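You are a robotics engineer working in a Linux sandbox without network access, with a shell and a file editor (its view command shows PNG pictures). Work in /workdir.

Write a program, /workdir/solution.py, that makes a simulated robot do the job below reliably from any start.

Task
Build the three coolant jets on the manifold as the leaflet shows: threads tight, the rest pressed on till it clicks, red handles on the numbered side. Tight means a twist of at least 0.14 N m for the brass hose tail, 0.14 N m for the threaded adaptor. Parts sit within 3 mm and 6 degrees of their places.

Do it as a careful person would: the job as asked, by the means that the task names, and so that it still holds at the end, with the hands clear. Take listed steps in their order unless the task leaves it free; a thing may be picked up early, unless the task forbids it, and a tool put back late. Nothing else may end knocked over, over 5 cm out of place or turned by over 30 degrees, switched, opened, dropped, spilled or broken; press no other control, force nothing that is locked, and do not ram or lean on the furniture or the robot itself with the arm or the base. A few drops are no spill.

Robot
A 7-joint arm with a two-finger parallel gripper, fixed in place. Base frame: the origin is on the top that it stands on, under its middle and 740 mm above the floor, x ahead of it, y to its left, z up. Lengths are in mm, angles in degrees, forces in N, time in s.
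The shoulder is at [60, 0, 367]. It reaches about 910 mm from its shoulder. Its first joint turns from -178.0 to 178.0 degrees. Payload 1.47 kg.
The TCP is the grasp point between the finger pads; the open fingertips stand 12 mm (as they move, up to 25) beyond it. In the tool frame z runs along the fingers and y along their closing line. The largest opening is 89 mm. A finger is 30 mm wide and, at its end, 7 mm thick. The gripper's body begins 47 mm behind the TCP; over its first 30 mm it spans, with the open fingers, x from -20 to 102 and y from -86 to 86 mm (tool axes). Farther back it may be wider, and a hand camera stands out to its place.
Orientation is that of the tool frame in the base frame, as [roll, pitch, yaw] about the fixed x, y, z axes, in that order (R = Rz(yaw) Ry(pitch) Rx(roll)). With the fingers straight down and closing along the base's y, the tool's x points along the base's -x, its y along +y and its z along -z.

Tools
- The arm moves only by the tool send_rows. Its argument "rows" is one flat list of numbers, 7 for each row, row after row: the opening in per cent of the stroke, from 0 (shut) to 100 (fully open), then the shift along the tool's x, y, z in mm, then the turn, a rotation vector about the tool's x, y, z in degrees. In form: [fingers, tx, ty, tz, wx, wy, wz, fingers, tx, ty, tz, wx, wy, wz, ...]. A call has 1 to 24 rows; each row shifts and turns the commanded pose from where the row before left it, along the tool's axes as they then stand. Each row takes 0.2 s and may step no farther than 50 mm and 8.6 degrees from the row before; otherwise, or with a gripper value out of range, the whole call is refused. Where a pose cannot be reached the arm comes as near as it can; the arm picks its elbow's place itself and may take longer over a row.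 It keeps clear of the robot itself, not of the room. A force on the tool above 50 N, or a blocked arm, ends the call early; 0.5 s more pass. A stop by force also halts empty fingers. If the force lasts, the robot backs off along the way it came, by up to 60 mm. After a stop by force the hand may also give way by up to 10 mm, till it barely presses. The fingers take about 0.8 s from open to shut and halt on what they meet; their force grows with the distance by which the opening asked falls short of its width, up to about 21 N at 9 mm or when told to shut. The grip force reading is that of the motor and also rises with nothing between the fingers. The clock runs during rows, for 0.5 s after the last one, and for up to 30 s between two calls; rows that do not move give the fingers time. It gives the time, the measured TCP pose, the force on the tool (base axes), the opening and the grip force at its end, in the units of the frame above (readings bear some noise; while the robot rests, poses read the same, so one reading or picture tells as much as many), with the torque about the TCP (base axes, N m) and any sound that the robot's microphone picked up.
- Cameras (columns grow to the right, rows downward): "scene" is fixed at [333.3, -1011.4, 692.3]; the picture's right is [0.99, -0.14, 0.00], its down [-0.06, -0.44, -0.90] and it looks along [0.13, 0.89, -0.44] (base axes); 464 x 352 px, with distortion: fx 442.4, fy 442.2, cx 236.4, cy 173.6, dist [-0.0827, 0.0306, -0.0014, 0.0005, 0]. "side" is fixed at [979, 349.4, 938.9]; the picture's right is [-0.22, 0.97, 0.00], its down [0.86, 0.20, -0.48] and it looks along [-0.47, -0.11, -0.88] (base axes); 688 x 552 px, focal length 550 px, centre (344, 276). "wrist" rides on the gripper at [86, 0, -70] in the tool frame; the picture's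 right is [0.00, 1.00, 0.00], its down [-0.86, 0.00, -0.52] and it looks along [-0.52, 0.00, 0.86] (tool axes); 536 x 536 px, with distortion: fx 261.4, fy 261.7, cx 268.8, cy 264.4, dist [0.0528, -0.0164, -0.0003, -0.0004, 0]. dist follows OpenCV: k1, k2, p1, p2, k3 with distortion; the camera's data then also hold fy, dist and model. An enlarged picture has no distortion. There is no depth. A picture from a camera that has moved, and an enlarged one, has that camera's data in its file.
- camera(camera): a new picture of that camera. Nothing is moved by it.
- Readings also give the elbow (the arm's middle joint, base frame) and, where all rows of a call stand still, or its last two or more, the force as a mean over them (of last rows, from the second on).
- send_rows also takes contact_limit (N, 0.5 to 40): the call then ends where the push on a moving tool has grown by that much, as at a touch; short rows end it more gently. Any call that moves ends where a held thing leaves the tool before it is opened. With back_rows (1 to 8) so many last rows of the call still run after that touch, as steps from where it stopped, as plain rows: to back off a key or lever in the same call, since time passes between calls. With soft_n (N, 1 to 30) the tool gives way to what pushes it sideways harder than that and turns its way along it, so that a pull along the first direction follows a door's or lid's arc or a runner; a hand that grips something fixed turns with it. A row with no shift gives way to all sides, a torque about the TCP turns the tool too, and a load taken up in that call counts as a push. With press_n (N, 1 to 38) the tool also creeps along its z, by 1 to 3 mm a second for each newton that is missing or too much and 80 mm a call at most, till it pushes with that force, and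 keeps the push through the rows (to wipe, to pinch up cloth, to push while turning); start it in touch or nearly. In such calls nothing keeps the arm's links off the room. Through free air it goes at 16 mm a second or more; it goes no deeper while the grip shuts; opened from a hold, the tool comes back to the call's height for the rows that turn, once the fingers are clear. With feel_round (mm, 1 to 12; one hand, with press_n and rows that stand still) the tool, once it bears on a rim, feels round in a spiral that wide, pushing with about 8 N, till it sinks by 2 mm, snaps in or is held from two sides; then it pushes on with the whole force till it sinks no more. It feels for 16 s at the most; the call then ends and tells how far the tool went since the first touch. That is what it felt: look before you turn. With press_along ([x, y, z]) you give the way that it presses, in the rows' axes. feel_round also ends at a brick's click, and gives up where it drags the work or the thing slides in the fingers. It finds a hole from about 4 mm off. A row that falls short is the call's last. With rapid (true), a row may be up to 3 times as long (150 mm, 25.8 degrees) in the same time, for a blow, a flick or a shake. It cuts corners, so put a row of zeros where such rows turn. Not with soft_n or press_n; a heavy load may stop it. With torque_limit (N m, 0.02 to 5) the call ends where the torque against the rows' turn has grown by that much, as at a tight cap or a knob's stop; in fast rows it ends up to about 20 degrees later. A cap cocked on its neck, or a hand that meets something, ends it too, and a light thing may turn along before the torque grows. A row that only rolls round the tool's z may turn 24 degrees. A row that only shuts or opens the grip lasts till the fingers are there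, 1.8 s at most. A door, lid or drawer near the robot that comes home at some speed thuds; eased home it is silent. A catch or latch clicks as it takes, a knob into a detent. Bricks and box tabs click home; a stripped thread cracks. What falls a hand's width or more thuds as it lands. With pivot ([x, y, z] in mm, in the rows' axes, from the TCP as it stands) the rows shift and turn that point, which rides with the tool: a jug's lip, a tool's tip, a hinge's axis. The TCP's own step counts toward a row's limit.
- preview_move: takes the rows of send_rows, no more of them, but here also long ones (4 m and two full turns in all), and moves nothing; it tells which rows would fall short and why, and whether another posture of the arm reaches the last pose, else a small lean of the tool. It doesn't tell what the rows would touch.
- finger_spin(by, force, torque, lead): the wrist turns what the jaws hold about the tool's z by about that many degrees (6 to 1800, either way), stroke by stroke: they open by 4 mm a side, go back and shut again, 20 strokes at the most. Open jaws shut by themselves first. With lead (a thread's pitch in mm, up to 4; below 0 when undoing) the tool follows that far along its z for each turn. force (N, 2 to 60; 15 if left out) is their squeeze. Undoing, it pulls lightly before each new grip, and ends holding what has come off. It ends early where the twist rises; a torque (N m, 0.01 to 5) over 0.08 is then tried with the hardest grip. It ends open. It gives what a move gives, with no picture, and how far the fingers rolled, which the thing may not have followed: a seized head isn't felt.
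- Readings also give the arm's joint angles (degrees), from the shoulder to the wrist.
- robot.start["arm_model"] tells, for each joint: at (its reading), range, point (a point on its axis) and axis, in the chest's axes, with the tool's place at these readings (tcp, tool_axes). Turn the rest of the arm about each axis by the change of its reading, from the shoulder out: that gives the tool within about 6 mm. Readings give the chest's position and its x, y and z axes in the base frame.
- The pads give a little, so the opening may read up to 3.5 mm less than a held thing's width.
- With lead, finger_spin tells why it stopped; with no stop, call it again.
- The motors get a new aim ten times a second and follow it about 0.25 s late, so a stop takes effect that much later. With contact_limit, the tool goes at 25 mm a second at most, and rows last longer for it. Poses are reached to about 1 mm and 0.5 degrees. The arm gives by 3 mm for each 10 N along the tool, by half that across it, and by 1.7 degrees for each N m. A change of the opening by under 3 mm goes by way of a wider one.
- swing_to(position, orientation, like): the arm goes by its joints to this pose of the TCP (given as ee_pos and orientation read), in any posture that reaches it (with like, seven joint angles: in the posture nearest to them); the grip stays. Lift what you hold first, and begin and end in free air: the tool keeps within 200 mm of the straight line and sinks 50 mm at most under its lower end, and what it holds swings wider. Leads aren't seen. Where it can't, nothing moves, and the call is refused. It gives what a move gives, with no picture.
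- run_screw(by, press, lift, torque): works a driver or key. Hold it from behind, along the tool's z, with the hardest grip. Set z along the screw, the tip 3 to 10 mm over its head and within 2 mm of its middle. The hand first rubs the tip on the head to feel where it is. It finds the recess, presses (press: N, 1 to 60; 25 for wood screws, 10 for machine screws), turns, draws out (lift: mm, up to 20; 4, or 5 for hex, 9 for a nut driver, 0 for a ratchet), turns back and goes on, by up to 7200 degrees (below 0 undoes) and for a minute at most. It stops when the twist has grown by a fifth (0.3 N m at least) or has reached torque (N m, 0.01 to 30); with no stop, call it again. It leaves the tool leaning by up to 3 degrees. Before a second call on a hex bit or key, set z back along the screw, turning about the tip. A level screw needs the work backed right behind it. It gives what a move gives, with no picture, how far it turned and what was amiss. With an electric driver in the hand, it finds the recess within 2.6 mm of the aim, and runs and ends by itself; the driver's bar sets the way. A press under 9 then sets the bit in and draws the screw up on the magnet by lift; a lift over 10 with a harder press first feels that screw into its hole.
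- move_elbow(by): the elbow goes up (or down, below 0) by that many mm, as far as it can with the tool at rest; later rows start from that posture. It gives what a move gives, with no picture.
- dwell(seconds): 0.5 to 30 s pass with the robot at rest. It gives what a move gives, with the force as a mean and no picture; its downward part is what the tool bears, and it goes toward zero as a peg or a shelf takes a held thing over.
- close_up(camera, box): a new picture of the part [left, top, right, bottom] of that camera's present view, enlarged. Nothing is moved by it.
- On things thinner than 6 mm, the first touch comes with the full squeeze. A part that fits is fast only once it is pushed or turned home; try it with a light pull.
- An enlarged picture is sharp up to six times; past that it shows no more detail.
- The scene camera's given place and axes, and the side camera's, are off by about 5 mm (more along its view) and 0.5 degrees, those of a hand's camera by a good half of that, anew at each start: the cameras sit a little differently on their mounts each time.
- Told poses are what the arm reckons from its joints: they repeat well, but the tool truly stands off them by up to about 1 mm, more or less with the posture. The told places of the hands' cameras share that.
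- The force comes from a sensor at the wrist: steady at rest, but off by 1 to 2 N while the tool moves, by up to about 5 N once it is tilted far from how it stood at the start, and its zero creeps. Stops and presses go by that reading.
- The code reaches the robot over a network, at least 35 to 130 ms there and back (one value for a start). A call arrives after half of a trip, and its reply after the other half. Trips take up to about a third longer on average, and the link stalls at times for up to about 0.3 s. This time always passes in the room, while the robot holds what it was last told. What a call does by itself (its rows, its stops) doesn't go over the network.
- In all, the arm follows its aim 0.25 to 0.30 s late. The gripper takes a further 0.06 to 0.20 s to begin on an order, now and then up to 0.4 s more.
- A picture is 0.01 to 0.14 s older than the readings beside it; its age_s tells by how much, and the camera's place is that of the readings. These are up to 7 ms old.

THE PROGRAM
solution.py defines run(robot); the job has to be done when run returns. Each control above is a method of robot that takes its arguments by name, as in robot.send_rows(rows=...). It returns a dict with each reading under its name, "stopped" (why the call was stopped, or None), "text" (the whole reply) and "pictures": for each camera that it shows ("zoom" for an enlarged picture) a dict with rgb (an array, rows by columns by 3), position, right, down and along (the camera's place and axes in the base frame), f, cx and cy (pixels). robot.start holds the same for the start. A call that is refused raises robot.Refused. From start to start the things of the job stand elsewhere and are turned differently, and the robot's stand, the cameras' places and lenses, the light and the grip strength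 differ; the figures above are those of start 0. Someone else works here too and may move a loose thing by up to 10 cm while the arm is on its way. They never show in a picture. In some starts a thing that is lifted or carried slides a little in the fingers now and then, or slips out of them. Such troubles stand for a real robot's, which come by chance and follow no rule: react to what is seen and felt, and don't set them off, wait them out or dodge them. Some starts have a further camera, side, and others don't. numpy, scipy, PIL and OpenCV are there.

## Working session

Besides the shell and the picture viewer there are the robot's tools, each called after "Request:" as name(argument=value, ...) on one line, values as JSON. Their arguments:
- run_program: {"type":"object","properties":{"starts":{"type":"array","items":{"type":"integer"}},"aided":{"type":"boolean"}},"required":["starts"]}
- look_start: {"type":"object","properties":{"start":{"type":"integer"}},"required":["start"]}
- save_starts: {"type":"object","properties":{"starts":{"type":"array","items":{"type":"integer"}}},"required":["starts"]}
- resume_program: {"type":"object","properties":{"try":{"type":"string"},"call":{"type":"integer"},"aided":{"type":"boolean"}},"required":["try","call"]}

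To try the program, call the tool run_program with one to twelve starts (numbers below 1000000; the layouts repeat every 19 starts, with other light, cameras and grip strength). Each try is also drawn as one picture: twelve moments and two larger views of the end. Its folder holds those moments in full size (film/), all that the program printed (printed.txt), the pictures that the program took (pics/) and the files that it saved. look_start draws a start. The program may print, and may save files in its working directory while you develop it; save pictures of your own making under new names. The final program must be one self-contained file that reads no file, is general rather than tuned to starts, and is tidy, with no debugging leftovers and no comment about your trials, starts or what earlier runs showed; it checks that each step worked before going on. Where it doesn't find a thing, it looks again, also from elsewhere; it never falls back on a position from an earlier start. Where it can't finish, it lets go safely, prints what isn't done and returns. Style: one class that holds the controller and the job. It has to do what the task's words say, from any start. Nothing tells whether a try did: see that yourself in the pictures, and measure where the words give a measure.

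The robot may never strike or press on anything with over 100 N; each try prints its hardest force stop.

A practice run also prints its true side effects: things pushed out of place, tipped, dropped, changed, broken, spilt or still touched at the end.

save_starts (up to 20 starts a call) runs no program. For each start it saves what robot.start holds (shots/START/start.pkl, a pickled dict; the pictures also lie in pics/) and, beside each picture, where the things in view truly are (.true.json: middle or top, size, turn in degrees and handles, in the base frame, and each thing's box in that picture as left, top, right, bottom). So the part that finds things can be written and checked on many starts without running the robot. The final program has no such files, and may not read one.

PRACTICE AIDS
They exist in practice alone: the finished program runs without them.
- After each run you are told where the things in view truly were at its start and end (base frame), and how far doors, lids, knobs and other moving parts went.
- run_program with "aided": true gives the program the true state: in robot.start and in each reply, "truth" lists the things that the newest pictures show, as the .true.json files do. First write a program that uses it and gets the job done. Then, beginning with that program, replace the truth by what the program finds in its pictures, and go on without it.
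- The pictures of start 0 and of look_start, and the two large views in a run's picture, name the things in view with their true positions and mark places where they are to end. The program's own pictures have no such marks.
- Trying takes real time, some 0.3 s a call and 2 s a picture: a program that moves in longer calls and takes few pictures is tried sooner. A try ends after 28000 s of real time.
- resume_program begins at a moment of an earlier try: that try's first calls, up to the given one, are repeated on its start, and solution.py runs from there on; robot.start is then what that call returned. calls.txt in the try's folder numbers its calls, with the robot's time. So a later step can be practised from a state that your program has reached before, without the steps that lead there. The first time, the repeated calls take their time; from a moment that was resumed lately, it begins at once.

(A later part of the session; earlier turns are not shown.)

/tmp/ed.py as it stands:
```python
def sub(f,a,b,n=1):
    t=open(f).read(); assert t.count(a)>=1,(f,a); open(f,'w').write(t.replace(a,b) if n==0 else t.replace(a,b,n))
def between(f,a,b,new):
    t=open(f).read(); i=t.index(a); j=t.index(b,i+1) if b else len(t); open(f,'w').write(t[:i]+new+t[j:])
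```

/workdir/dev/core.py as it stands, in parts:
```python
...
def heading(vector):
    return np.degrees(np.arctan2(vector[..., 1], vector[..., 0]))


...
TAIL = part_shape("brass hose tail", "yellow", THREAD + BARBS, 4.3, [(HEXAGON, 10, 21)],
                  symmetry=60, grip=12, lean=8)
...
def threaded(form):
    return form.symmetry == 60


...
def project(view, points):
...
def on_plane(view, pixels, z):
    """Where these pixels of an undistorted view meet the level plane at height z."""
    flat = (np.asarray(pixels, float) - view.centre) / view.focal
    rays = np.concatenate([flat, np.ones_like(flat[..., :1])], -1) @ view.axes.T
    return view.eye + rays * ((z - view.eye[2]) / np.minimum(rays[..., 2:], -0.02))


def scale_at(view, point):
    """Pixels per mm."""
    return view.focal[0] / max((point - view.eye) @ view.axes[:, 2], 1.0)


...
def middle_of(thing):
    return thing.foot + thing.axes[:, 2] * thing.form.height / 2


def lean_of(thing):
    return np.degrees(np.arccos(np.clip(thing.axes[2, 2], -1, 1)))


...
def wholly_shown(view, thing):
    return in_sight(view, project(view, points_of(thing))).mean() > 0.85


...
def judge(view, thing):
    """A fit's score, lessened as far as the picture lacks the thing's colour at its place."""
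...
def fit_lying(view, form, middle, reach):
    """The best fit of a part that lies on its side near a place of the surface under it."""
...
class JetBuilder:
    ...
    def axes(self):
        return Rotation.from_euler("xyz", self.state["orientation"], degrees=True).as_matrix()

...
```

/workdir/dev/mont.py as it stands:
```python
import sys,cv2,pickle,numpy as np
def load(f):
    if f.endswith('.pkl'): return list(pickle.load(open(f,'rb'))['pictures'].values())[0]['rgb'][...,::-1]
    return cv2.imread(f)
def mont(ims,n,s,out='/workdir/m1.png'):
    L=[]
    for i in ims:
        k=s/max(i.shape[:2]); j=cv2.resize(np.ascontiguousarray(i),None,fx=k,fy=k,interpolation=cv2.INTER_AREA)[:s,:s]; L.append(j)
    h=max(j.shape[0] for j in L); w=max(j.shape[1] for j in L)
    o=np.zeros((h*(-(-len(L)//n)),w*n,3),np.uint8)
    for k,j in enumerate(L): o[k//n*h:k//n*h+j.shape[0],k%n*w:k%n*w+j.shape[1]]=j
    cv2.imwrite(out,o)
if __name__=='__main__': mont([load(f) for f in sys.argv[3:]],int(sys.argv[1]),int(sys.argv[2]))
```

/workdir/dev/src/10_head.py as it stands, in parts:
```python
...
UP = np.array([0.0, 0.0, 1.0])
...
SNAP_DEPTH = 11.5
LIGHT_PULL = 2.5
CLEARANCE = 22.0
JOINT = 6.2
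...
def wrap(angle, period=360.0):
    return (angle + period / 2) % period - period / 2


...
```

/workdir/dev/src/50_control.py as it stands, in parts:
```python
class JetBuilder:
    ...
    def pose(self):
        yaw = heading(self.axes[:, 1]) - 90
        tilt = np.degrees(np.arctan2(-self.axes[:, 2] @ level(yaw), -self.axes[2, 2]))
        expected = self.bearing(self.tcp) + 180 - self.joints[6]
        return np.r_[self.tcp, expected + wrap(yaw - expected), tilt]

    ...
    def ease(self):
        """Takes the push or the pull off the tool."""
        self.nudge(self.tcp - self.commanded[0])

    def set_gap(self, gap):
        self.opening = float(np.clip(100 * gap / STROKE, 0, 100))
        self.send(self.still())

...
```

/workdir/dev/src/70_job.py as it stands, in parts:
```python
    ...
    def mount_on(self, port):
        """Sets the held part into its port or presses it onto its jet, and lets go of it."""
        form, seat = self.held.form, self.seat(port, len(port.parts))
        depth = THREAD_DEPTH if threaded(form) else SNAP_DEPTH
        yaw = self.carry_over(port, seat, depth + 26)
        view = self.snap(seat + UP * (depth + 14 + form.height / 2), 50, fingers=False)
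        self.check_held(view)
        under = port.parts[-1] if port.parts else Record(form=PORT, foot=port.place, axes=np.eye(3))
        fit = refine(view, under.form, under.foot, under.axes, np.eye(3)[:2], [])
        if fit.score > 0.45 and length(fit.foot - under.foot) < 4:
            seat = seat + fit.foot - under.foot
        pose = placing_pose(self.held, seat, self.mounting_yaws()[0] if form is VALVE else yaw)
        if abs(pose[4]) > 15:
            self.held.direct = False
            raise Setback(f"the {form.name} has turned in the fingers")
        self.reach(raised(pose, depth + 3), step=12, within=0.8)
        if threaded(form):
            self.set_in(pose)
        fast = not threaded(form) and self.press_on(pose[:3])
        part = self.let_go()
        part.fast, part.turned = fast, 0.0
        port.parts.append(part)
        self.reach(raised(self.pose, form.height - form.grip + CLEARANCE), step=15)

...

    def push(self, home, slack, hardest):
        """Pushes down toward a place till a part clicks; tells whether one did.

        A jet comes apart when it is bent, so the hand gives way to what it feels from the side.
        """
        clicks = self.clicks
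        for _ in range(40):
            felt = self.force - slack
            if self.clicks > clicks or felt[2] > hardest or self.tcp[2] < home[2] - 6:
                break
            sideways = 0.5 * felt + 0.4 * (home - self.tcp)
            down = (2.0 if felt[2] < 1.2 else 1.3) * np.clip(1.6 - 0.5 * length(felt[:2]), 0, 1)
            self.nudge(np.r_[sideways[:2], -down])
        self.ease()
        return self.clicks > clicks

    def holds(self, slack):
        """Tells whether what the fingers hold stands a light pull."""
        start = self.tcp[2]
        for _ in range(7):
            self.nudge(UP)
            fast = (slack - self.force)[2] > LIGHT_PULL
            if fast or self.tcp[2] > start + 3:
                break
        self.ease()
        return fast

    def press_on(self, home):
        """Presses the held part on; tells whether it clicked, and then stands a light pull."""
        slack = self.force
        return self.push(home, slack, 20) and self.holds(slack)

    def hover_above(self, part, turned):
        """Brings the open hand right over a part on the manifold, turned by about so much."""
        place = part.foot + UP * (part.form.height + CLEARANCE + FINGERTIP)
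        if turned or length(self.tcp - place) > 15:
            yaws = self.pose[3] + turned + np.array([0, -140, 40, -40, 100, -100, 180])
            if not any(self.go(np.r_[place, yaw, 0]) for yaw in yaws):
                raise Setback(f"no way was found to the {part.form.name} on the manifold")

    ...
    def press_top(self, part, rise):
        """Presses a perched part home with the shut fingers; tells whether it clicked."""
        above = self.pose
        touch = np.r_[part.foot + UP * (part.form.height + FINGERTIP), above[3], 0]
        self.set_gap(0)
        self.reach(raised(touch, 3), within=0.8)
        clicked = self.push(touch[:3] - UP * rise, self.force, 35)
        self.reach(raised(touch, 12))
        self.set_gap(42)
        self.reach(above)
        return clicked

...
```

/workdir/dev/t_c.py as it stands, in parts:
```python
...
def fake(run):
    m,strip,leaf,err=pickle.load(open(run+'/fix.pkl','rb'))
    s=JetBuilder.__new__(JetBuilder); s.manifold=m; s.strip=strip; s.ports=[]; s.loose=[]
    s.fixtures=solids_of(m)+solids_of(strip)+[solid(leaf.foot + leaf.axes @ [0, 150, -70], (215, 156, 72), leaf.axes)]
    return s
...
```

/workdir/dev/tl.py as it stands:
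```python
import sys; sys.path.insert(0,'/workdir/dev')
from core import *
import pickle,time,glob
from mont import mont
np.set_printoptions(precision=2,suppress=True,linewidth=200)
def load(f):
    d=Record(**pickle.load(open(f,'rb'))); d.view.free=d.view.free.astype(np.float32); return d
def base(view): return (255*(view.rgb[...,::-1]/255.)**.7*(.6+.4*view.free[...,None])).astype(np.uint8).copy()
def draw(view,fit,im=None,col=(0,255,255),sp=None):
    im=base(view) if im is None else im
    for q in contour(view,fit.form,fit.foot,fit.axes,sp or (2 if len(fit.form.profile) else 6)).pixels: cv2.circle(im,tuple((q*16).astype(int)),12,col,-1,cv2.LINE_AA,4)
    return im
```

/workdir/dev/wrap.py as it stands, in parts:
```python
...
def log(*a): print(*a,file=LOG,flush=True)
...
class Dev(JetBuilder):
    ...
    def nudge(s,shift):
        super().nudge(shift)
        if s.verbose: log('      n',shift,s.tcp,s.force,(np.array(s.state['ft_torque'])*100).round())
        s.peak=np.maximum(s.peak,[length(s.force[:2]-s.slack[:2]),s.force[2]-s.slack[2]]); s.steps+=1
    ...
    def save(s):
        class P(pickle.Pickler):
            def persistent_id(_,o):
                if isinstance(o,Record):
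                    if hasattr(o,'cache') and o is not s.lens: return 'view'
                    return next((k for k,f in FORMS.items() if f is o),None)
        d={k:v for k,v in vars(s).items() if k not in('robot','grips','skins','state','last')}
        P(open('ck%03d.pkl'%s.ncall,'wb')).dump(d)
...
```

```bash
cd /workdir; cat dev/src/50_control.py; cat dev/wrap.py
```

```text
class JetBuilder:
    """Moves the arm, looks, and builds the jets."""

    def __init__(self, robot):
        self.robot = robot
        self.state = robot.start
        self.commanded = self.tcp, self.axes
        self.opening = 100.0
        self.clicks = self.pops = 0
        told = robot.start["arm_model"]
        self.model = Record(at=np.array(told["at"]), points=np.array(told["point"]), axes=unit(np.array(told["axis"])),
                            limits=np.array(told["range"]) + [4, -4], tcp=np.array(told["tcp"]),
                            tool=Rotation.from_matrix(np.array(told["tool_axes"]).T).as_matrix(),
                            chest=np.array(robot.start["chest position"], float))
        self.shoulder = self.model.chest + self.model.points[0]
        self.lens = make_view(robot.start["pictures"]["wrist"])
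        self.mount = Record(place=(self.lens.eye - self.tcp) @ self.axes, axes=self.axes.T @ self.lens.axes)
        self.mount_error = np.zeros(6)
        self.skins = {}
        self.fixtures = []
        self.bounds = []
        self.manifold = self.strip = self.leaflet = None
        self.loose = []
        self.ports = []
        self.grips = {form.name: grips_of(form) for form, _ in STEPS}
        self.bench = None
        self.held = None

    # Moving

    @property
    def tcp(self):
        return np.array(self.state["ee_pos"], float)

    @property
    def axes(self):
        return Rotation.from_euler("xyz", self.state["orientation"], degrees=True).as_matrix()

    @property
    def force(self):
        return np.array(self.state["ft_force"], float)

    @property
    def joints(self):
        return np.array(self.state["joint angles"], float)

    @property
    def pose(self):
        yaw = heading(self.axes[:, 1]) - 90
        tilt = np.degrees(np.arctan2(-self.axes[:, 2] @ level(yaw), -self.axes[2, 2]))
        expected = self.bearing(self.tcp) + 180 - self.joints[6]
        return np.r_[self.tcp, expected + wrap(yaw - expected), tilt]

    @property
    def holding(self):
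        return self.state["finger_gap"] > 7

    def bearing(self, place):
        return heading(place[..., :3] - self.shoulder)

    def radius(self, place):
        return length(place[..., :2] - self.shoulder[:2])

    def call(self, control, **arguments):
        try:
            reply = getattr(self.robot, control)(**arguments)
        except self.robot.Refused as refusal:
            self.commanded = self.tcp, self.axes
            raise Setback(f"{control} was refused: {refusal}") from refusal
        if "ee_pos" in reply:
            self.state = reply
            if reply["stopped"] or "out of reach" in reply["text"] or "press_n" in arguments or control != "send_rows":
                self.commanded = self.tcp, self.axes
        heard = " ".join(line for line in reply["text"].splitlines() if line.startswith("heard"))
        self.clicks += heard.count("snap")
        self.pops += heard.count("pop")
        return reply

    def rows(self, poses):
        (place, axes), rows = self.commanded, []
        for pose, following in zip(poses, tool_axes(poses)):
            spin = Rotation.from_matrix(axes.T @ following).as_rotvec(degrees=True)
            rows.append([self.opening, *((pose[:3] - place) @ axes), *spin])
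            place, axes = pose[:3], following
        return rows

    def send(self, rows, **options):
        """Sends rows in as many calls as it takes; gives the reason if they were stopped."""
        for first in range(0, len(rows), 24):
            reply = self.call("send_rows", rows=[float(v) for row in rows[first:first + 24] for v in row], **options)
            if reply["stopped"]:
                return reply["stopped"]
        return None

    def still(self, count=1):
        return [[self.opening, 0, 0, 0, 0, 0, 0]] * count

    def move(self, *poses, step=42.0, **options):
        """Goes through poses in straight lines; gives the reason if it was stopped."""
        poses = np.array([self.pose, *poses])
        poses[1:, 3] -= 360 * round((poses[1, 3] - poses[0, 3]) / 360)
        stopped = self.send(self.rows(in_steps(poses, step, 6.5)) + self.still(2), **options)
        if not stopped:
            self.reckon(poses[-1])
        if self.held and not self.holding:
            raise Setback(f"the {self.held.form.name} slipped out of the fingers")
        return stopped

    def reckon(self, goal):
        """Rows count from the commanded pose: draws the notion of it toward the reading, unless the tool is pushed."""
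        axes = tool_axes(goal)
        shift, spin = self.tcp - goal[:3], Rotation.from_matrix(self.axes @ axes.T).as_rotvec(degrees=True)
        pushed = abs(self.force[2]) > 4
        share = 1.0 if length(shift) > 2 + 6 * pushed or length(spin) > 1.5 else 0.3 * (not pushed)
        self.commanded = goal[:3] + share * shift, rotvec(share * spin) @ axes

    def reach(self, *poses, within=2.0, **options):
        """Goes through poses where nothing is to be met, and makes up for a small miss of the last one."""
        for last in (False, False, True):
            stopped = self.move(*poses, **options)
            miss, askew = length(self.tcp - poses[-1][:3]), length(wrap(self.pose[3:] - poses[-1][3:]))
            if stopped or miss > (3 if last else 12) or askew > (3 if last else 12):
                raise Setback(f"the hand was stopped: {stopped or 'it fell short'}")
            if miss < within and askew < 1.5:
                return
            poses = poses[-1:]

    def nudge(self, shift):
        """Shifts the commanded pose a little, whatever the tool bears on."""
        place, axes = self.commanded
        self.commanded = place + shift, axes
        self.send([[self.opening, *(shift @ axes), 0, 0, 0]] + self.still())

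    def ease(self):
        """Takes the push or the pull off the tool."""
        self.nudge(self.tcp - self.commanded[0])

    def set_gap(self, gap):
        self.opening = float(np.clip(100 * gap / STROKE, 0, 100))
        self.send(self.still())

    # Planning ways

    @property
    def built(self):
        return [part for port in self.ports for part in port.parts]

    def obstacles(self, without=()):
        things = [thing for thing in self.loose + self.built if not any(thing is other for other in without)]
        return STAND + self.fixtures + self.bounds + [body for thing in things for body in solids_of(thing)]

    def hand_points(self, gap, load=None):
        """Points on the hand, and on what it holds, in the tool frame."""
        gap = round(gap)
        if gap not in self.skins:
            self.skins[gap] = skin(hand_boxes(gap))
        if load is None:
            return self.skins[gap]
        return np.vstack([self.skins[gap], points_of(load)[::3]])

    def arm_track(self, joints, poses, solids):
        """The joint angles along poses, if the arm can follow them and its links stay clear."""
        track = follow(self.model, joints, poses)
        if track is None:
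            return None
        angles, points = track
        links = points[:, 5, None] + (points[:, 3] - points[:, 5])[:, None] * np.linspace(0, 1, 7)[:, None]
        if distances(links, solids, cap=60).min() < 52 or links[..., 2].min() < 60:
            return None
        elbow = (points[:, 3] - self.shoulder)[:, :2]
        ahead = level(self.bearing(poses))[:, :2]
        astray = length(elbow - ahead * np.maximum((elbow * ahead).sum(1), 0)[:, None])
        return None if astray.max() > max(ELBOW_ROOM, astray[0] + 5) else angles

    def nearest_yaws(self, pose):
        """The pose with its yaw counted in the ways that the last joint may allow."""
        facing = self.bearing(pose) + 180
        offset = wrap(pose[3] - facing)
        offsets = [offset] + ([offset - 360 * np.sign(offset)] if abs(offset) > 150 else [])
        return [np.r_[pose[:3], facing + each, pose[4]] for each in offsets]

    def ways(self, start, goal):
        """Ways from start to goal as lists of poses, the low and direct ones first."""
        def at(pose, z, radius=None):
            place = pose[:3] if radius is None else self.shoulder + level(self.bearing(pose)) * radius
            return np.r_[place[:2], z, pose[3:]]

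        yield [start, goal]
        lowest = max(start[2], goal[2])
        for z in [lowest] + [z for z in (130, 170, 220, 280, 350, 430) if z > lowest + 15]:
            yield [start, at(start, z), at(goal, z), goal]
            first, last = (at(pose, z, np.clip(self.radius(pose), 310, 580)) for pose in (start, goal))
            middle = at((first + last) / 2, z, (self.radius(first) + self.radius(last)) / 2)
            yield [start, at(start, z), first, middle, last, at(goal, z), goal]
            yield [start, first, middle, last, goal]
            if abs(goal[4] - start[4]) > 30:
                yield [start, at(start, z), first, np.r_[middle[:4], 0], np.r_[last[:4], 0], at(goal, z), goal]

    def route(self, goal, onward, margin=14.0):
        """A clear way to a pose, from which the arm can also go on to another."""
        start, solids = self.pose, self.obstacles()
        points = self.hand_points(self.state["finger_gap"], self.held)
        floor = min(TRAVEL_FLOOR, lowest(points, start), lowest(points, goal)) - 4
        for goal in self.nearest_yaws(goal):
            last = [] if onward is None else [np.r_[onward[:3], goal[3] + wrap(onward[3] - goal[3]), onward[4]]]
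            ends = distances(carried(points, np.array([start, goal])), solids, margin)
            needed = ends.min(0) - 2 * (ends.min(0) > 2.5) - 0.01
            tries = 0
            for way in self.ways(start, goal):
                clouds = carried(points, in_steps(np.array(way), 20.0, 10.0))
                if clouds[..., 2].min() < floor or (distances(clouds, solids, margin) < needed).any():
                    continue
                if self.arm_track(self.joints, in_steps(np.array(way + last), 25.0, 10.0), solids) is not None:
                    if self.allowed(way[1:] + last):
                        return way[1:]
                    tries += 1
                    if tries == 2:
                        break
        return None

    def allowed(self, poses):
        """Asks the robot whether it can follow these poses from where it is."""
        dense = in_steps(np.array([self.pose, *poses]), 400.0, 45.0)[:24]
        reply = self.call("preview_move", rows=[float(v) for row in self.rows(dense) for v in row])
        return "would fall short" not in reply["text"]

    def plain_joints(self, pose):
        """Joint angles for a pose with the elbow up, or None if that does not reach it."""
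        bearing = self.bearing(pose)
        seed = np.array([bearing, 10.0, 0, 110, 0, 60, wrap(bearing + 180 - pose[3])])
        track = follow(self.model, seed, pose[None], rounds=14)
        return None if track is None else track[0][0]

    def take_posture(self, bearing):
        """Rises well clear of the work and swings into the elbow-up posture."""
        start, height = self.pose, max([200] + [part.foot[2] + 170 for part in self.built])
        outward = self.shoulder + max(self.radius(start), 360) * level(self.bearing(start))
        for place in (outward, start) if start[2] < height - 10 else ():
            if any(self.go(np.r_[place[:2], z, start[3:]]) for z in np.linspace(height, start[2], 4)[:3]):
                break
        pose = np.r_[(self.shoulder + 400 * level(bearing))[:2], 340, bearing + 180, 10]
        self.call("swing_to", position=pose[:3].tolist(), like=self.plain_joints(pose).tolist(),
                  orientation=Rotation.from_matrix(tool_axes(pose)).as_euler("xyz", degrees=True).tolist())

    def untwist(self):
        """Takes the elbow-up posture again if the arm has wound itself out of it."""
        if abs(self.joints[2]) > 28 or abs(self.joints[4]) > 60:
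            self.take_posture(self.bearing(self.manifold.foot))

    def go(self, goal, onward=None):
        """Travels to a pose if there is a clear way; tells whether there was."""
        way = self.route(goal, onward) if self.plain_joints(goal) is not None else None
        if way:
            self.reach(self.pose, *way)
        return bool(way)

    # Looking

    @property
    def screens(self):
        """The solids that may hide something."""
        return STAND + self.fixtures + [solids_of(part)[0] for part in self.built]

    def eye_at(self, pose):
        return pose[:3] + tool_axes(pose) @ self.mount.place

    def aim(self, view, error):
        """Sets a hand-camera view's place from the tool's and the mount's error."""
        view.eye = view.tcp + view.tool @ (self.mount.place + error[:3])
        view.axes = view.tool @ rotvec(error[3:]) @ self.mount.axes
        return view

    def snap(self, target, half, fingers=True):
        """An enlarged picture of what lies round a point, by the hand's camera from where it is."""
        lens = self.aim(Record(**vars(self.lens), tcp=self.tcp, tool=self.axes), self.mount_error)
        rim = project(lens, target + level(np.arange(0, 360, 30)) * half)
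        size = min(lens.rgb.shape[:2])
        side = np.clip(np.ptp(rim, axis=0).max(), size / 6, size)
        corner = np.clip((rim.min(0) + rim.max(0) - side) / 2, 0, np.array(lens.rgb.shape[1::-1]) - side)
        reply = self.call("close_up", camera="wrist", box=[int(v) for v in (*corner, *(corner + side))])
        view = make_view(reply["pictures"]["zoom"])
        view.tcp, view.tool = self.tcp, self.axes
        self.aim(view, self.mount_error)
        view.free = np.ones(view.rgb.shape[:2], np.float32)
        boxes = hand_boxes(self.state["finger_gap"])
        for box in np.vstack([boxes[:1], boxes[6:]]) if fingers else boxes[:1]:
            corners = np.stack(np.meshgrid(*box.T), -1).reshape(-1, 3) @ view.tool.T + view.tcp
            cv2.fillConvexPoly(view.free, cv2.convexHull(project(view, corners).astype(np.int32)), 0)
        return view

    def look(self, target, half, distance, yaws=None, tilts=(13, 0, 28, -15, 45), ahead=13.0):
        """Brings the camera over a point, which it then sees so far ahead of the tool's line, and takes a picture."""
        if yaws is None:
            yaws = self.bearing(target) + 180 + np.array([0, 45, -45, 90, -90])
        solids, points = self.obstacles(), self.hand_points(self.state["finger_gap"], self.held)
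        for tilt in tilts:
            for yaw in yaws:
                pose = np.array([0, 0, 0, yaw, tilt], float)
                sight = np.array([-np.sin(np.radians(ahead)), 0, np.cos(np.radians(ahead))])
                pose[:3] = target - tool_axes(pose) @ (sight * distance + self.mount.place)
                if (lowest(points, pose) > TRAVEL_FLOOR and distances(carried(points, pose[None]), solids).min() > 20
                        and not blocked(self.eye_at(pose), target[None], self.screens)[0] and self.go(pose)):
                    return self.snap(target, half)
        return None

import sys,pickle,time,os
sys.path.insert(0,'/workdir/dev')
import core
from core import *
LOG=open('log.txt','a')
def log(*a): print(*a,file=LOG,flush=True)
core.print=lambda *a: (log('>>>',*a),print(*a) if not str(a[0]).startswith('Trying') else None)
np.set_printoptions(precision=1,suppress=True,linewidth=200)
def slim(t): return None if t is None else Record(**{k:(v.name if k=='form' else v) for k,v in vars(t).items() if k not in('view','fit')})
def lean(ax): return round(float(np.degrees(np.arccos(min(1,ax[2,2])))),1)
T0=time.time()
FORMS={f.name:f for f in (TAIL,ADAPTOR,VALVE,GREY,GREEN,NOZZLE)}; FORMS.update(m=MANIFOLD,s=STRIP,l=LEAFLET)
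class Dev(JetBuilder):
    nview=0; ncall=0; truth=None; verbose=False
    def call(s,control,**k):
        j0=s.joints; r=super().call(control,**k); s.ncall+=1
        if control in('finger_spin','swing_to'): log('   ',control,j0.round(),'->',s.joints.round(),s.state['elbow'],'t',s.state['time'])
        if r.get('truth') and r['pictures']: s.truth=r['truth']
        if control=='preview_move' and 'would fall short' in r['text']: log('   preview:',r['text'][:160].replace('\n','|'))
        extra=[l[:120].replace('; the commanded pose is now the measured one','') for l in r['text'].split('\n') if l and not l.startswith(('time','ee_pos','orient','ft_','finger_gap','gripper_f','joint','elbow','chest','mean force','stops so far','force, mean','hardest press'))]
        extra=['TOUCH' if 'changed by as much' in l else l for l in extra]
        if 'ee_pos' in r and (extra or 'press_n' in k): log('   #%d'%s.ncall,control[:6],r.get('ee_pos'),r.get('ft_force'),r.get('finger_gap'),extra)
        return r
    def snap(s,target,half,fingers=True):
        v=super().snap(target,half,fingers); s.nview+=1; v.n=s.nview
        pickle.dump(dict(view=Record(**{**vars(v),'free':v.free.astype(np.uint8)}),truth=s.truth,target=target,half=half,manifold=s.manifold,call=s.ncall,mount=s.mount,error=s.mount_error,held=slim(s.held),gap=s.state['finger_gap'],loose=[slim(p) for p in s.loose],built=[[slim(p) for p in q.parts] for q in s.ports]),open('v%03d.pkl'%s.nview,'wb'))
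        return v
    def err(s,p):
        if not s.truth: return ''
        c=middle_of(p)-(p.axes[:,1]*3.5 if p.form is VALVE else 0)
        t=min((t for t in s.truth if t['name']==p.form.name),key=lambda t:length(t['centre']-c),default=None)
        return '' if t is None else 'err %s yaw %.0f/%s tilt %s/%s'%(c-t['centre'],heading(p.axes[:,0]),t['yaw'],lean(p.axes),t['tilt'])
    def find_fixtures(s):
        ok=super().find_fixtures(); m=s.manifold
        if ok: log('man',m.foot,heading(m.axes[:,0]).round(2),s.mount_error.round(2).tolist(),'strip',s.strip and round(s.strip.score,2),'leaflet',s.leaflet and round(s.leaflet.score,2)); pickle.dump((m,s.strip,s.leaflet,s.mount_error),open('fix.pkl','wb'))
        return ok
    def search(s,near):
        n=s.nview; super().search(near); log('search v%d..%d loose %d lacking %s'%(n+1,s.nview,len(s.loose),[f.name for f in s.lacking()]))
    def add(s,port,form):
        n=[p is port for p in s.ports].index(True); s.save()
        log('==',form.name,n,'#%d t=%.0f real=%.0f'%(s.ncall,s.state['time'],time.time()-T0)); return super().add(port,form)
    def approach(s,part):
        g=super().approach(part); s.last=(g,part); return g
    def pick(s,part):
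        super().pick(part); g,p=s.last
        log(' pick v%d #%d'%(s.nview,s.ncall),p.foot,round(getattr(p,'score',0),2),s.err(p),'| pose',g.pose[3:],'gt',g.grip.tilt,'direct' if s.held.direct else 'RELAY','gap',s.held.width,'foot',s.held.foot)
    def check_held(s,view):
        f=s.held.foot.copy(); sc=super().check_held(view)
        log(' held v%d %.2f'%(view.n,sc),'moved',s.held.foot-f,'J',s.joints.round().astype(int).tolist(),s.err(s.in_world(s.held,view))); return sc
    def put_down(s,**k):
        super().put_down(**k); log(' put #%d'%s.ncall,s.loose[-1].foot)
    def check_top(s,p,seat):
        r=super().check_top(p,seat)
        log(' top v%d #%d'%(s.nview,s.ncall),r and (p.foot-seat,s.err(p))); return r
    def tighten(s,part):
        t=s.state['time']; r=super().tighten(part); log('  tighten',r,part.turned,s.state['ft_torque'],'%.0fs'%(s.state['time']-t)); return r
    def nudge(s,shift):
        super().nudge(shift)
        if s.verbose: log('      n',shift,s.tcp,s.force,(np.array(s.state['ft_torque'])*100).round())
        s.peak=np.maximum(s.peak,[length(s.force[:2]-s.slack[:2]),s.force[2]-s.slack[2]]); s.steps+=1
    peak=np.zeros(2); slack=np.zeros(3); steps=0
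    def push(s,home,slack,hardest):
        s.peak=np.zeros(2); s.slack=slack; s.steps=0; r=super().push(home,slack,hardest); log('  push',r,s.steps,'peak',s.peak,'at',s.tcp-home); return r
    def holds(s,slack):
        s.slack=slack; s.steps=0; r=super().holds(slack); log('  holds',r,s.steps); return r
    def save(s):
        class P(pickle.Pickler):
            def persistent_id(_,o):
                if isinstance(o,Record):
                    if hasattr(o,'cache') and o is not s.lens: return 'view'
                    return next((k for k,f in FORMS.items() if f is o),None)
        d={k:v for k,v in vars(s).items() if k not in('robot','grips','skins','state','last')}
        P(open('ck%03d.pkl'%s.ncall,'wb')).dump(d)
def resumed(robot,run,call):
    class U(pickle.Unpickler):
        def persistent_load(_,k): return FORMS.get(k)
    s=Dev.__new__(Dev); vars(s).update(U(open('/workdir/runs/%s/ck%03d.pkl'%(run,call),'rb')).load())
    s.clicks=s.pops=0; s.robot=robot; s.state=robot.start; s.skins={}; s.grips={f.name:grips_of(f) for f,_ in STEPS}
    if 'ee_pos' not in s.state: s.call('dwell',seconds=.5)
    return s
def go_on(s):
    for k,(form,numbers) in enumerate(STEPS):
        for n in numbers:
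            if len(s.ports[n].parts)<max(k,1) and not s.add(s.ports[n],form): log('FAILED'); return
```

```bash
cd /workdir; cat dev/src/40_arm.py; ls runs | tail -20; cat dev/t_v.py; cat dev/t_c.py
```

```text
# The arm and what is in its way

def arm_frames(model, joints):
    """Joint points, joint axes, and the tool's place and axes, from the chest, at these angles."""
    axes, shift = np.eye(3), np.zeros(3)
    points, lines = [], []
    for point, line, step in zip(model.points, model.axes, rotvec(model.axes * (joints - model.at)[:, None])):
        points.append(axes @ point + shift)
        lines.append(axes @ line)
        shift = shift + axes @ (point - step @ point)
        axes = axes @ step
    return np.array(points), np.array(lines), axes @ model.tcp + shift, axes @ model.tool


def follow(model, joints, poses, rounds=8):
    """The joint angles and joint points along poses, by least joint motion; None if out of reach."""
    track = []
    for place, axes in zip(poses[:, :3] - model.chest, tool_axes(poses)):
        for attempt in range(rounds + 1):
            points, lines, tcp, tool = arm_frames(model, joints)
            error = np.r_[(place - tcp) / 300, Rotation.from_matrix(axes @ tool.T).as_rotvec()]
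            if length(error) < 0.004:
                break
            if attempt == rounds:
                return None
            jacobian = np.vstack([np.cross(lines, tcp - points).T / 300, lines.T])
            step = jacobian.T @ np.linalg.solve(jacobian @ jacobian.T + 4e-4 * np.eye(6), error)
            joints = joints + np.degrees(step / max(1.0, abs(step).max() / 0.4))
        if (joints < model.limits[:, 0]).any() or (joints > model.limits[:, 1]).any():
            return None
        track.append((joints, points + model.chest))
    return np.array([joints for joints, _ in track]), np.array([points for _, points in track])


def in_steps(poses, step=45.0, angle=8.0):
    """The poses after the first, with more between them so that no step is longer than given."""
    dense = []
    for start, end in zip(poses[:-1], poses[1:]):
        change = end - start
        count = int(np.ceil(max(length(change[:3]) / step, length(change[3:]) / angle, 1e-6)))
        dense.extend(start + change * (k + 1) / count for k in range(count))
    return np.array(dense)


def hand_boxes(gap):
    """Boxes (low corner, high corner) in the tool frame that enclose the hand at this opening."""
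    tip = FINGERTIP - 55 + np.sqrt(55 ** 2 - (gap / 2 - 8.2) ** 2) + 0.2
    boxes = [((-22, -52, -90), (30, 52, -47)), ((-36, -52, -150), (36, 52, -90)),
             ((-58, -19, -127), (-34, 19, -88)), ((70, -15, -108), (106, 15, -60)),
             ((30, -6, -130), (80, 6, -95)), ((-40, -40, -290), (40, 40, -150))]
    for side in (1, -1):
        for half, out, low, high in ((15, 7, -13, 0), (15, 14, -42, -13), (16, 24, -55, -42), (9, 50, -85, -55)):
            inner, outer = sorted((side * gap / 2, side * (gap / 2 + out)))
            boxes.append(((-half, inner, tip + low), (half, outer, tip + high)))
    return np.array(boxes, float)


def skin(boxes):
    """Points on the faces of boxes, the closer together the nearer a box is to the fingertips."""
    points = []
    for low, high in boxes:
        counts = np.ceil((high - low) / np.interp(high[2], [-150, -90, 0], [30, 14, 8])).astype(int) + 1
        grid = np.stack(np.meshgrid(*map(np.linspace, low, high, counts)), -1).reshape(-1, 3)
        points.append(grid[(np.isclose(grid, low) | np.isclose(grid, high)).any(1)])
    return np.vstack(points)


def solid(centre, half, axes=np.eye(3), radius=0.0, owner=None):
    """A box, widened all round its z by a radius."""
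    centre, half = np.array(centre, float), np.array(half, float)
    extent = abs(axes) @ (half + [radius, radius, 0])
    return Record(centre=centre, half=half, axes=axes, radius=radius, owner=owner,
                  low=centre - extent, high=centre + extent)


def solids_of(thing):
    """Solids that enclose a thing."""
    form, solids = thing.form, []
    if len(form.profile):
        half = form.height / 2
        solids.append(solid(thing.foot + thing.axes[:, 2] * half, (0, 0, half), thing.axes,
                            form.profile[:, 1].max(), thing))
    for corners, low, high in form.prisms:
        first, last = np.r_[corners.min(0), low], np.r_[corners.max(0), high]
        centre, half = thing.foot + thing.axes @ (first + last) / 2, (last - first) / 2
        if len(corners) == 4:
            solids.append(solid(centre, half, thing.axes, 0, thing))
        else:
            solids.append(solid(centre, half * UP, thing.axes, length(corners).max(), thing))
    return solids


def corners_of(body):
    """Points whose hull is a solid, with more between its ends."""
    rim = level(np.arange(0, 360, 22.5))
    rim = rim * body.radius + np.sign(rim.round(3)) * body.half
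    return np.vstack([rim + UP * z for z in np.linspace(-1, 1, 9) * body.half[2]]) @ body.axes.T + body.centre


def distances(clouds, solids, cap=30.0):
    """The least distance from each cloud of points to each solid, up to a cap."""
    result = np.full((len(clouds), len(solids)), cap)
    low, high = clouds.min(1), clouds.max(1)
    for k, body in enumerate(solids):
        near = ((low < body.high + cap) & (high > body.low - cap)).all(1)
        if near.any():
            local = np.maximum(abs((clouds[near] - body.centre) @ body.axes) - body.half, 0)
            side = np.maximum(np.hypot(local[..., 0], local[..., 1]) - body.radius, 0)
            result[near, k] = np.minimum(np.hypot(side, local[..., 2]).min(1), cap)
    return result


def carried(points, poses):
    """Where points of the tool frame are at each pose."""
    return points @ np.swapaxes(tool_axes(poses), 1, 2) + poses[:, None, :3]


def grips_of(form):
    """Ways to hold a part that squeeze it squarely, the best first.

    A grip gives the part's foot in the tool frame and the tool's tilt at which the part is upright.
    The direct ones are fit for mounting it; those that lay it can only move it on its side. One that
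    takes a lying part by its ends gives the part's middle and the tool's own tilt instead.
    """
    along, across = np.meshgrid(np.arange(0.25, form.height, 0.5), np.arange(-12, 12.1))
    radius = np.interp(along, *form.profile.T)
    radius[threaded(form) & (along > 10) & (along < 21)] = 12.5
    half = np.sqrt(np.maximum(radius ** 2 - across ** 2, 0))
    grips = []
    for tilt in (0, 12, -12, 24, -24, 34, -34, 44, -42, 54, 60, *np.arange(0, form.lean + 1, 4) + MOST_TILT, 90, 106, 125, -90, -106):
        up, side = turn(1, -tilt) @ -UP, turn(1, -tilt)[:, 0] * (1 if tilt >= 0 else -1)
        corner = np.array([-15 if tilt >= 0 else 15, 0, FINGERTIP])
        lays = abs(tilt) > MOST_TILT + form.lean or tilt < LEAST_TILT
        for height in np.arange(-14, 30, 4) if lays else np.union1d(np.arange(2, 42, 4 if abs(tilt) < 60 else 2), form.grip):
            for offset in np.arange(-3, 22, 6) if abs(tilt) < 60 else np.arange(-15, 7, 1.0):
                foot = corner - up * height + side * offset
                x, z = (foot[k] + up[k] * along + side[k] * across for k in (0, 2))
                beyond = np.maximum(abs(x) - 15, z - FINGERTIP)
                width = 2 * half[beyond < 1].max(initial=0)
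                contact = ((beyond < -1) & (across == 0) & (2 * half > width - 0.8)).sum() / 2
                if width > 12 and contact >= 2.5:
                    direct = tilt == 0 and height == form.grip and abs(foot[0]) < 7
                    cost = (10 * (not direct) + 10 * lays + abs(tilt) / 12 + (26 - width) / 6 + 6 / min(contact, 10)
                            + abs(height - form.grip) / 30 + abs(foot[0]) / 10 * (tilt == 0))
                    grips.append(Record(tilt=tilt, foot=foot, width=width, direct=direct, lays=lays, ends=False, cost=cost))
        for offset in (0, 4, -4, -8) if abs(tilt) < 55 else ():
            middle = corner + up * 9.5 + side * (max(0.0, 15 - 0.38 * abs(tilt)) + offset)
            grips.append(Record(tilt=tilt, middle=middle, width=form.height, direct=False, lays=True, ends=True,
                                cost=27 + abs(tilt) / 12 + abs(offset) / 4))
    return sorted(grips, key=lambda grip: grip.cost)


def grip_poses(part, grip):
    """The tool poses at which a grip takes a part as it stands or lies."""
    axis, form, tilts = part.axes[:, 2], part.form, grip.tilt
    own = heading(part.axes[:, 0])
    if grip.ends:
        yaws = heading(axis) + np.array([] if standing(part) else [90, -90])
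    elif not standing(part):
        yaws, tilts = heading(axis) + np.array([180, 0]), grip.tilt + np.array([-1, 1]) * lean_of(part)
    elif threaded(form):
        yaws = own + np.arange(30, 390, 60.0)
    elif form is VALVE and grip.direct:
        yaws = own + 90 + np.array([0, 8, -8, 15, -15])
    else:
        yaws = own + np.arange(0, 360, 15.0)
    poses = np.c_[np.zeros((len(yaws), 3)), yaws, np.broadcast_to(tilts, yaws.shape)]
    place, in_tool = (middle_of(part), grip.middle) if grip.ends else (part.foot, grip.foot)
    poses[:, :3] = place - tool_axes(poses) @ in_tool
    if grip.ends:
        poses[:, 2] += max(0.0, points_of(part)[:, 2].min() + 11.5 - place[2])
    return poses[(poses[:, 4] > LEAST_TILT - 4) & (poses[:, 4] <= MOST_TILT)]


def placing_pose(held, place, yaw):
    """The tool pose that stands a held part on a place, or lays it there if the tool can't tilt so far."""
    upright = np.degrees(np.arctan2(held.axes[0, 2], -held.axes[2, 2]))
    tilt, anchor = np.clip(upright, LEAST_TILT, MOST_TILT), held.foot
    if abs(held.axes[1, 2]) > 0.7:
        tilt, anchor = held.tilt, middle_of(held)
    elif abs(upright - tilt) > held.form.lean + 5:
        tilt, anchor = upright - np.sign(upright) * LYING_LEAN, middle_of(held)
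    pose = np.array([0, 0, 0, yaw, tilt])
    pose[:3] = np.r_[(place - tool_axes(pose) @ anchor)[:2], place[2] - lowest(points_of(held), pose)]
    return pose


def lowest(points, pose):
    return (points @ tool_axes(pose)[2]).min() + pose[2]


def hover_over(pose, points, slanted=False):
    """The pose from which to come in on a pose, straight down or along the fingers."""
    way = -tool_axes(pose)[:, 2] if slanted else UP
    return np.r_[pose[:3] + way / way[2] * max(TRAVEL_FLOOR - lowest(points, pose), 25), pose[3:]]


def blocked(eye, targets, solids):
    """Which targets a solid hides from an eye."""
    steps = np.r_[np.arange(12, 130, 9), np.arange(135, 420, 24)][:, None]
    steps = np.minimum(steps, length(eye - targets)[:, None, None])
    return distances(targets[:, None] + unit(eye - targets)[:, None] * steps, solids, 1.0).min(1) < 1


STAND = [solid((-5, 45, 80), (136, 176, 21)), solid((0, 0, 30), (0, 0, 30), radius=112),
         solid((60, 0, 108), (0, 0, 8), radius=66), solid((60, 0, 265), (0, 0, 165), radius=56),
         solid((-95, 170, 600), (0, 0, 500), radius=45)]

016_start38
016_start49
016_start50
016_start51
017_start50
018_start50
019_start50
020_start60
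021_start65
022_start65
023_start65
024_start65
025_start65
026_start96
027_start96
028_start96
029_start100
029_start101
029_start97
029_start99
# show views with known loose (cyan), truth centres (red) : t_v.py run n n n
from t_b import *
run=sys.argv[1]; ims=[]
for n in map(int,sys.argv[2:]):
    d=load('/workdir/runs/%s/v%03d.pkl'%(run,n)); v=d.view; im=base(v)
    for p in d.loose:
        p.form=FORMS[p.form]
        if (p.foot-v.eye)@v.axes[:,2]>30 and in_sight(v,project(v,middle_of(p))[None])[0]: draw(v,p,im,(255,255,0),4)
    for t in d.truth or []:
        if t['name'] in FORMS: cv2.circle(im,tuple(project(v,np.array(t['centre'],float)).astype(int).tolist()),3,(0,0,255),-1)
    cv2.putText(im,'v%d #%d'%(n,d.call),(5,20),0,.7,(0,255,0),2); ims.append(im)
    y=heading(v.tool[:,1])-90; print(n,'tcp',v.tcp,'yaw %.0f tilt %.0f'%(y,np.degrees(np.arctan2(-v.tool[:,2]@level(y),-v.tool[2,2]))),'target',d.target,'gap',d.gap)
mont(ims,min(len(ims),4 if len(ims)>6 else 3),400 if len(ims)>6 else 480)
from t_b import *
def fake(run):
    m,strip,leaf,err=pickle.load(open(run+'/fix.pkl','rb'))
    s=JetBuilder.__new__(JetBuilder); s.manifold=m; s.strip=strip; s.ports=[]; s.loose=[]
    s.fixtures=solids_of(m)+solids_of(strip)+[solid(leaf.foot + leaf.axes @ [0, 150, -70], (215, 156, 72), leaf.axes)]
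    return s
def compare(v,found,truth,tag):
    T=true_things(truth); errs=[]; bad=False
    for p in found:
        t=min(T,key=lambda t:length(t.c-middle_of(p))); e=middle_of(p)-t.c; t.hit=True
        if length(e)>5.5 or t.form.name!=p.form.name or standing(p)!=(t.axes is not None): print(tag,'BAD',p.form.name,round(p.score,2),standing(p),'true',t.form.name,e,project(v,middle_of(p))); bad=True
        else: errs.append((*e,p.score,wrap(heading(p.axes[:,0])-heading(t.axes[:,0]),p.form.symmetry) if p.form.symmetry and t.axes is not None else 0))
    for t in T:
        q=project(v,t.c); m=22*scale_at(v,t.c)
        if not hasattr(t,'hit') and q.min()>m and q.max()<536-m: print(tag,'MISS',t.form.name,q); bad=True
    return errs,bad
if __name__=='__main__':
    E=[]; ims=[]; t0=time.time(); n=0
    for run in sorted(glob.glob('/workdir/runs/011_*')):
        s=fake(run)
        for f in sorted(glob.glob(run+'/v00[5-9].pkl')):
            d=load(f); found=s.parts_in(d.view); n+=1
            e,bad=compare(d.view,found,d.truth,f[-11:-4]); E+=e
            if bad:
                im=base(d.view)
                for p in found: draw(d.view,p,im)
                ims.append(im)
    print(len(E),(time.time()-t0)/n); print(np.percentile(E,[0,5,50,95,100],axis=0))
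    if ims: mont(ims[:9],3,480)
```

```bash
cd /workdir; cat > /tmp/e1.py <<'EOF'
import sys; sys.path.insert(0,'/tmp')
from ed import *
f='/workdir/dev/src/70_job.py'
between(f,'    def holds(self, slack):','    def hover_above(self, part, turned):','')
sub(f,"fast = not threaded(form) and self.press_on(pose[:3])","fast = not threaded(form) and self.push(pose[:3], 20)")
sub(f,"def push(self, home, slack, hardest):","def push(self, home, hardest):")
sub(f,"        clicks = self.clicks\n        for _ in range(40):","        clicks, slack = self.clicks, self.force\n        for _ in range(40):")
sub(f,"            self.nudge(np.r_[sideways[:2], -down])\n        self.ease()\n","            self.nudge(np.r_[sideways[:2], -down])\n        self.nudge(self.tcp - 0.7 * UP - self.commanded[0])\n")
sub(f,"self.push(touch[:3] - UP * rise, self.force, 35)","self.push(touch[:3] - UP * rise, 35)")
sub('/workdir/dev/src/10_head.py',"LIGHT_PULL = 2.5\n","")
between('/workdir/dev/src/50_control.py','    def ease(self):','    def set_gap(self, gap):','')
w='/workdir/dev/wrap.py'
between(w,'    def push(s,home,slack,hardest):','    def save(s):',"""    def push(s,home,hardest):
        s.peak=np.zeros(2); s.slack=s.force; s.steps=0; r=super().push(home,hardest); log('  push',r,s.steps,'peak',s.peak,'at',s.tcp-home,'left',s.force-s.slack); return r
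""")
EOF
cat /tmp/ed.py; python3 /tmp/e1.py; grep -n "ease\|holds\|press_on" dev/src/*.py dev/wrap.py; sed -n '/def push/,/def check_top/p' dev/src/70_job.py
```

```text
def sub(f,a,b,n=1):
    t=open(f).read(); assert t.count(a)>=1,(f,a); open(f,'w').write(t.replace(a,b) if n==0 else t.replace(a,b,n))
def between(f,a,b,new):
    t=open(f).read(); i=t.index(a); j=t.index(b,i+1) if b else len(t); open(f,'w').write(t[:i]+new+t[j:])
dev/src/50_control.py:150:        """Points on the hand, and on what it holds, in the tool frame."""
    def push(self, home, hardest):
        """Pushes down toward a place till a part clicks; tells whether one did.

        A jet comes apart when it is bent, so the hand gives way to what it feels from the side.
        """
        clicks, slack = self.clicks, self.force
        for _ in range(40):
            felt = self.force - slack
            if self.clicks > clicks or felt[2] > hardest or self.tcp[2] < home[2] - 6:
                break
            sideways = 0.5 * felt + 0.4 * (home - self.tcp)
            down = (2.0 if felt[2] < 1.2 else 1.3) * np.clip(1.6 - 0.5 * length(felt[:2]), 0, 1)
            self.nudge(np.r_[sideways[:2], -down])
        self.nudge(self.tcp - 0.7 * UP - self.commanded[0])
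        return self.clicks > clicks

    def hover_above(self, part, turned):
        """Brings the open hand right over a part on the manifold, turned by about so much."""
        place = part.foot + UP * (part.form.height + CLEARANCE + FINGERTIP)
        if turned or length(self.tcp - place) > 15:
            yaws = self.pose[3] + turned + np.array([0, -140, 40, -40, 100, -100, 180])
            if not any(self.go(np.r_[place, yaw, 0]) for yaw in yaws):
                raise Setback(f"no way was found to the {part.form.name} on the manifold")

    def check_top(self, part, seat):
```

```bash
cd /workdir; cat dev/t_b.py; cut -c1-200 runs/029_start101/log.txt | head -40; ls runs/029_start101 | head -8
```

```text
from tl import *
FORMS={f.name:f for f in (TAIL,ADAPTOR,VALVE,GREY,GREEN,NOZZLE)}
def true_things(truth):
    out=[]
    for t in truth:
        f=FORMS.get(t['name'])
        if f is None: continue
        ax=turn(2,t['yaw']); c=np.array(t['centre'],float)
        if t['tilt']>20: out.append(Record(form=f,foot=c,axes=None,c=c)); continue
        foot=np.r_[c[:2],t['foot_top_z'][0]]
        if f is VALVE: foot=foot+ax[:,1]*3.5
        out.append(Record(form=f,foot=foot,axes=ax,c=foot+UP*f.height/2))
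    return out
if __name__=='__main__':
    S={}; B=[]
    for f in sorted(glob.glob('/workdir/runs/011_*/v00[1-9].pkl')):
        d=load(f); v=d.view
        if f[-5] in '1234': continue
        sp,b=busy_spots(v,scale_at(v,d.target),1-v.free)
        for t in true_things(d.truth):
            if t.axes is None: continue
            p=project(v,t.c)
            if p.min()<25 or p.max()>510: continue
            sh=shades(v,t)
            if sh: S.setdefault(t.form.name,[]).append(sh)
            k=length(sp-p).argmin(); B.append((b[k],length(sp[k]-p)/scale_at(v,t.c),len(sp),t.form.name,f[-20:]))
    for k,a in S.items(): print(k,len(a),np.percentile(a,[0,5,50,95,100],axis=0).T.round(2).tolist())
    B.sort(); print(*[(round(float(a),3),round(float(b),1),*c) for a,b,*c in B[:6]],sep='\n'); print(np.percentile([b[1] for b in B],[50,90,99,100]),np.percentile([b[2] for b in B],[50,90,100]))
    swing_to [-101.  -55.   73.  130.   53.   79.  127.] -> [-16. -21.  -1. 139.  -0.  53.   0.] [6.1, 15.0, 659.1] t 5.6
man [ 444.5 -100.1    0. ] -0.04 [0.38, 0.37, -3.54, 0.39, -0.22, 0.09] strip 0.96 leaflet 0.74
search v7..17 loose 16 lacking []
== brass hose tail 0 #56 t=187 real=274
>>> Trying again, as the brass hose tail slipped out of the fingers.
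search v20..19 loose 16 lacking []
>>> Trying again, as a brass hose tail is no longer where it was.
    swing_to [-32. -11.  31. 151.  21.  38.  89.] -> [-15. -21.   0. 139.   0.  53.  -0.] [4.9, 14.9, 659.2] t 239.5
search v22..52 loose 15 lacking ['brass hose tail']
search v53..62 loose 16 lacking []
>>> Trying again, as a brass hose tail is no longer where it was.
    swing_to [-38. -12.  36. 151.  21.  38. -87.] -> [-15. -21.   0. 139.   0.  52.  -0.] [4.1, 15.1, 659.0] t 793.2
search v65..88 loose 16 lacking []
    swing_to [ 52. -11. -51. 139.  -9.  58.   8.] -> [-15. -21.   0. 138.   0.  53.   0.] [4.9, 14.0, 658.9] t 1112.5
>>> Trying again, as a brass hose tail is no longer where it was.
search v91..90 loose 16 lacking []
>>> Trying again, as a brass hose tail is no longer where it was.
search v93..115 loose 16 lacking []
    swing_to [ 76. -24. -73. 138. -25.  63.  21.] -> [-15. -21.   0. 139.  -0.  53.  -0.] [4.9, 15.0, 659.1] t 1442.2
>>> Trying again, as a brass hose tail is no longer where it was.
search v118..117 loose 16 lacking []
>>> Trying again, as a brass hose tail is no longer where it was.
search v120..143 loose 16 lacking []
    swing_to [ 65. -15. -63. 138. -15.  60.  12.] -> [-14. -22.   0. 139.  -0.  52.   0.] [2.9, 14.9, 659.1] t 1776.2
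>>> Trying again, as a brass hose tail is no longer where it was.
search v146..146 loose 16 lacking []
>>> Trying again, as a brass hose tail is no longer where it was.
search v149..148 loose 16 lacking []
>>> Trying again, as a brass hose tail is no longer where it was.
>>> Not done: the brass hose tail at port IN, and all that follows.
real 2249.82977437973 sim 1845.0
calls.txt
ck056.pkl
film
film.png
fix.pkl
log.txt
pics
printed.txt
```

```bash
cd /workdir/dev; cat tl.py; cat > t_l.py <<'EOF'
from t_c import *
run='/workdir/runs/029_start101'; s=fake(run); ims=[]
for n in (19,20,62,63,88,89):
    d=load(run+'/v%03d.pkl'%n); v=d.view
    t=[t for t in d.truth if t['name']==TAIL.name]
    print(n,[(t['centre'],t['tilt'],t['yaw'],t['foot_top_z']) for t in t])
    if not t: continue
    c=np.array(t[0]['centre'],float); px=project(v,c); sc=scale_at(v,c)
    f=fit_lying(v,TAIL,on_plane(v,px,12.0)-UP*12,15)
    print('  ',round(sc,2),round(f.score,2),round(judge(v,f),2),middle_of(f)-c,lean_of(f),heading(f.axes[:,2]),wholly_shown(v,f))
    im=base(v); raw=im.copy(); draw(v,f,im)
    h=int(45*sc); x,y=px.astype(int)
    for q in (raw,im):
        q=cv2.copyMakeBorder(q,h,h,h,h,0)[y:y+2*h,x:x+2*h]; ims.append(cv2.resize(q,(400,400)))
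mont(ims,4,400)
EOF
python3 t_l.py
```

```text
import sys; sys.path.insert(0,'/workdir/dev')
from core import *
import pickle,time,glob
from mont import mont
np.set_printoptions(precision=2,suppress=True,linewidth=200)
def load(f):
    d=Record(**pickle.load(open(f,'rb'))); d.view.free=d.view.free.astype(np.float32); return d
def base(view): return (255*(view.rgb[...,::-1]/255.)**.7*(.6+.4*view.free[...,None])).astype(np.uint8).copy()
def draw(view,fit,im=None,col=(0,255,255),sp=None):
    im=base(view) if im is None else im
    for q in contour(view,fit.form,fit.foot,fit.axes,sp or (2 if len(fit.form.profile) else 6)).pixels: cv2.circle(im,tuple((q*16).astype(int)),12,col,-1,cv2.LINE_AA,4)
    return im
19 [([392.0, 15.0, 15.0], 74, -12.0, [-9.0, 40.0])]
   1.72 0.36 0.36 [-2.28 -3.28 -1.36] 93.55506006102199 73.27173336332115 True
20 [([392.0, 15.0, 15.0], 74, -12.0, [-9.0, 40.0])]
   4.32 0.43 0.43 [-1.54 -1.43 -2.09] 88.99747810858995 73.53984099323768 True
62 [([392.0, 15.0, 15.0], 74, -12.0, [-9.0, 40.0])]
   2.06 0.07 0.0 [ -2.3  -15.31   1.51] 120.04231634445722 -131.80885901932234 FalseTraceback (most recent call last):
  File "/workdir/dev/t_l.py", line 14, in <module>
    q=cv2.copyMakeBorder(q,h,h,h,h,0)[y:y+2*h,x:x+2*h]; ims.append(cv2.resize(q,(400,400)))
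                                                                   ~~~~~~~~~~^^^^^^^^^^^^^
cv2.error: OpenCV(4.12.0) /io/opencv/modules/imgproc/src/resize.cpp:4208: error: (-215:Assertion failed) !ssize.empty() in function 'resize'
```

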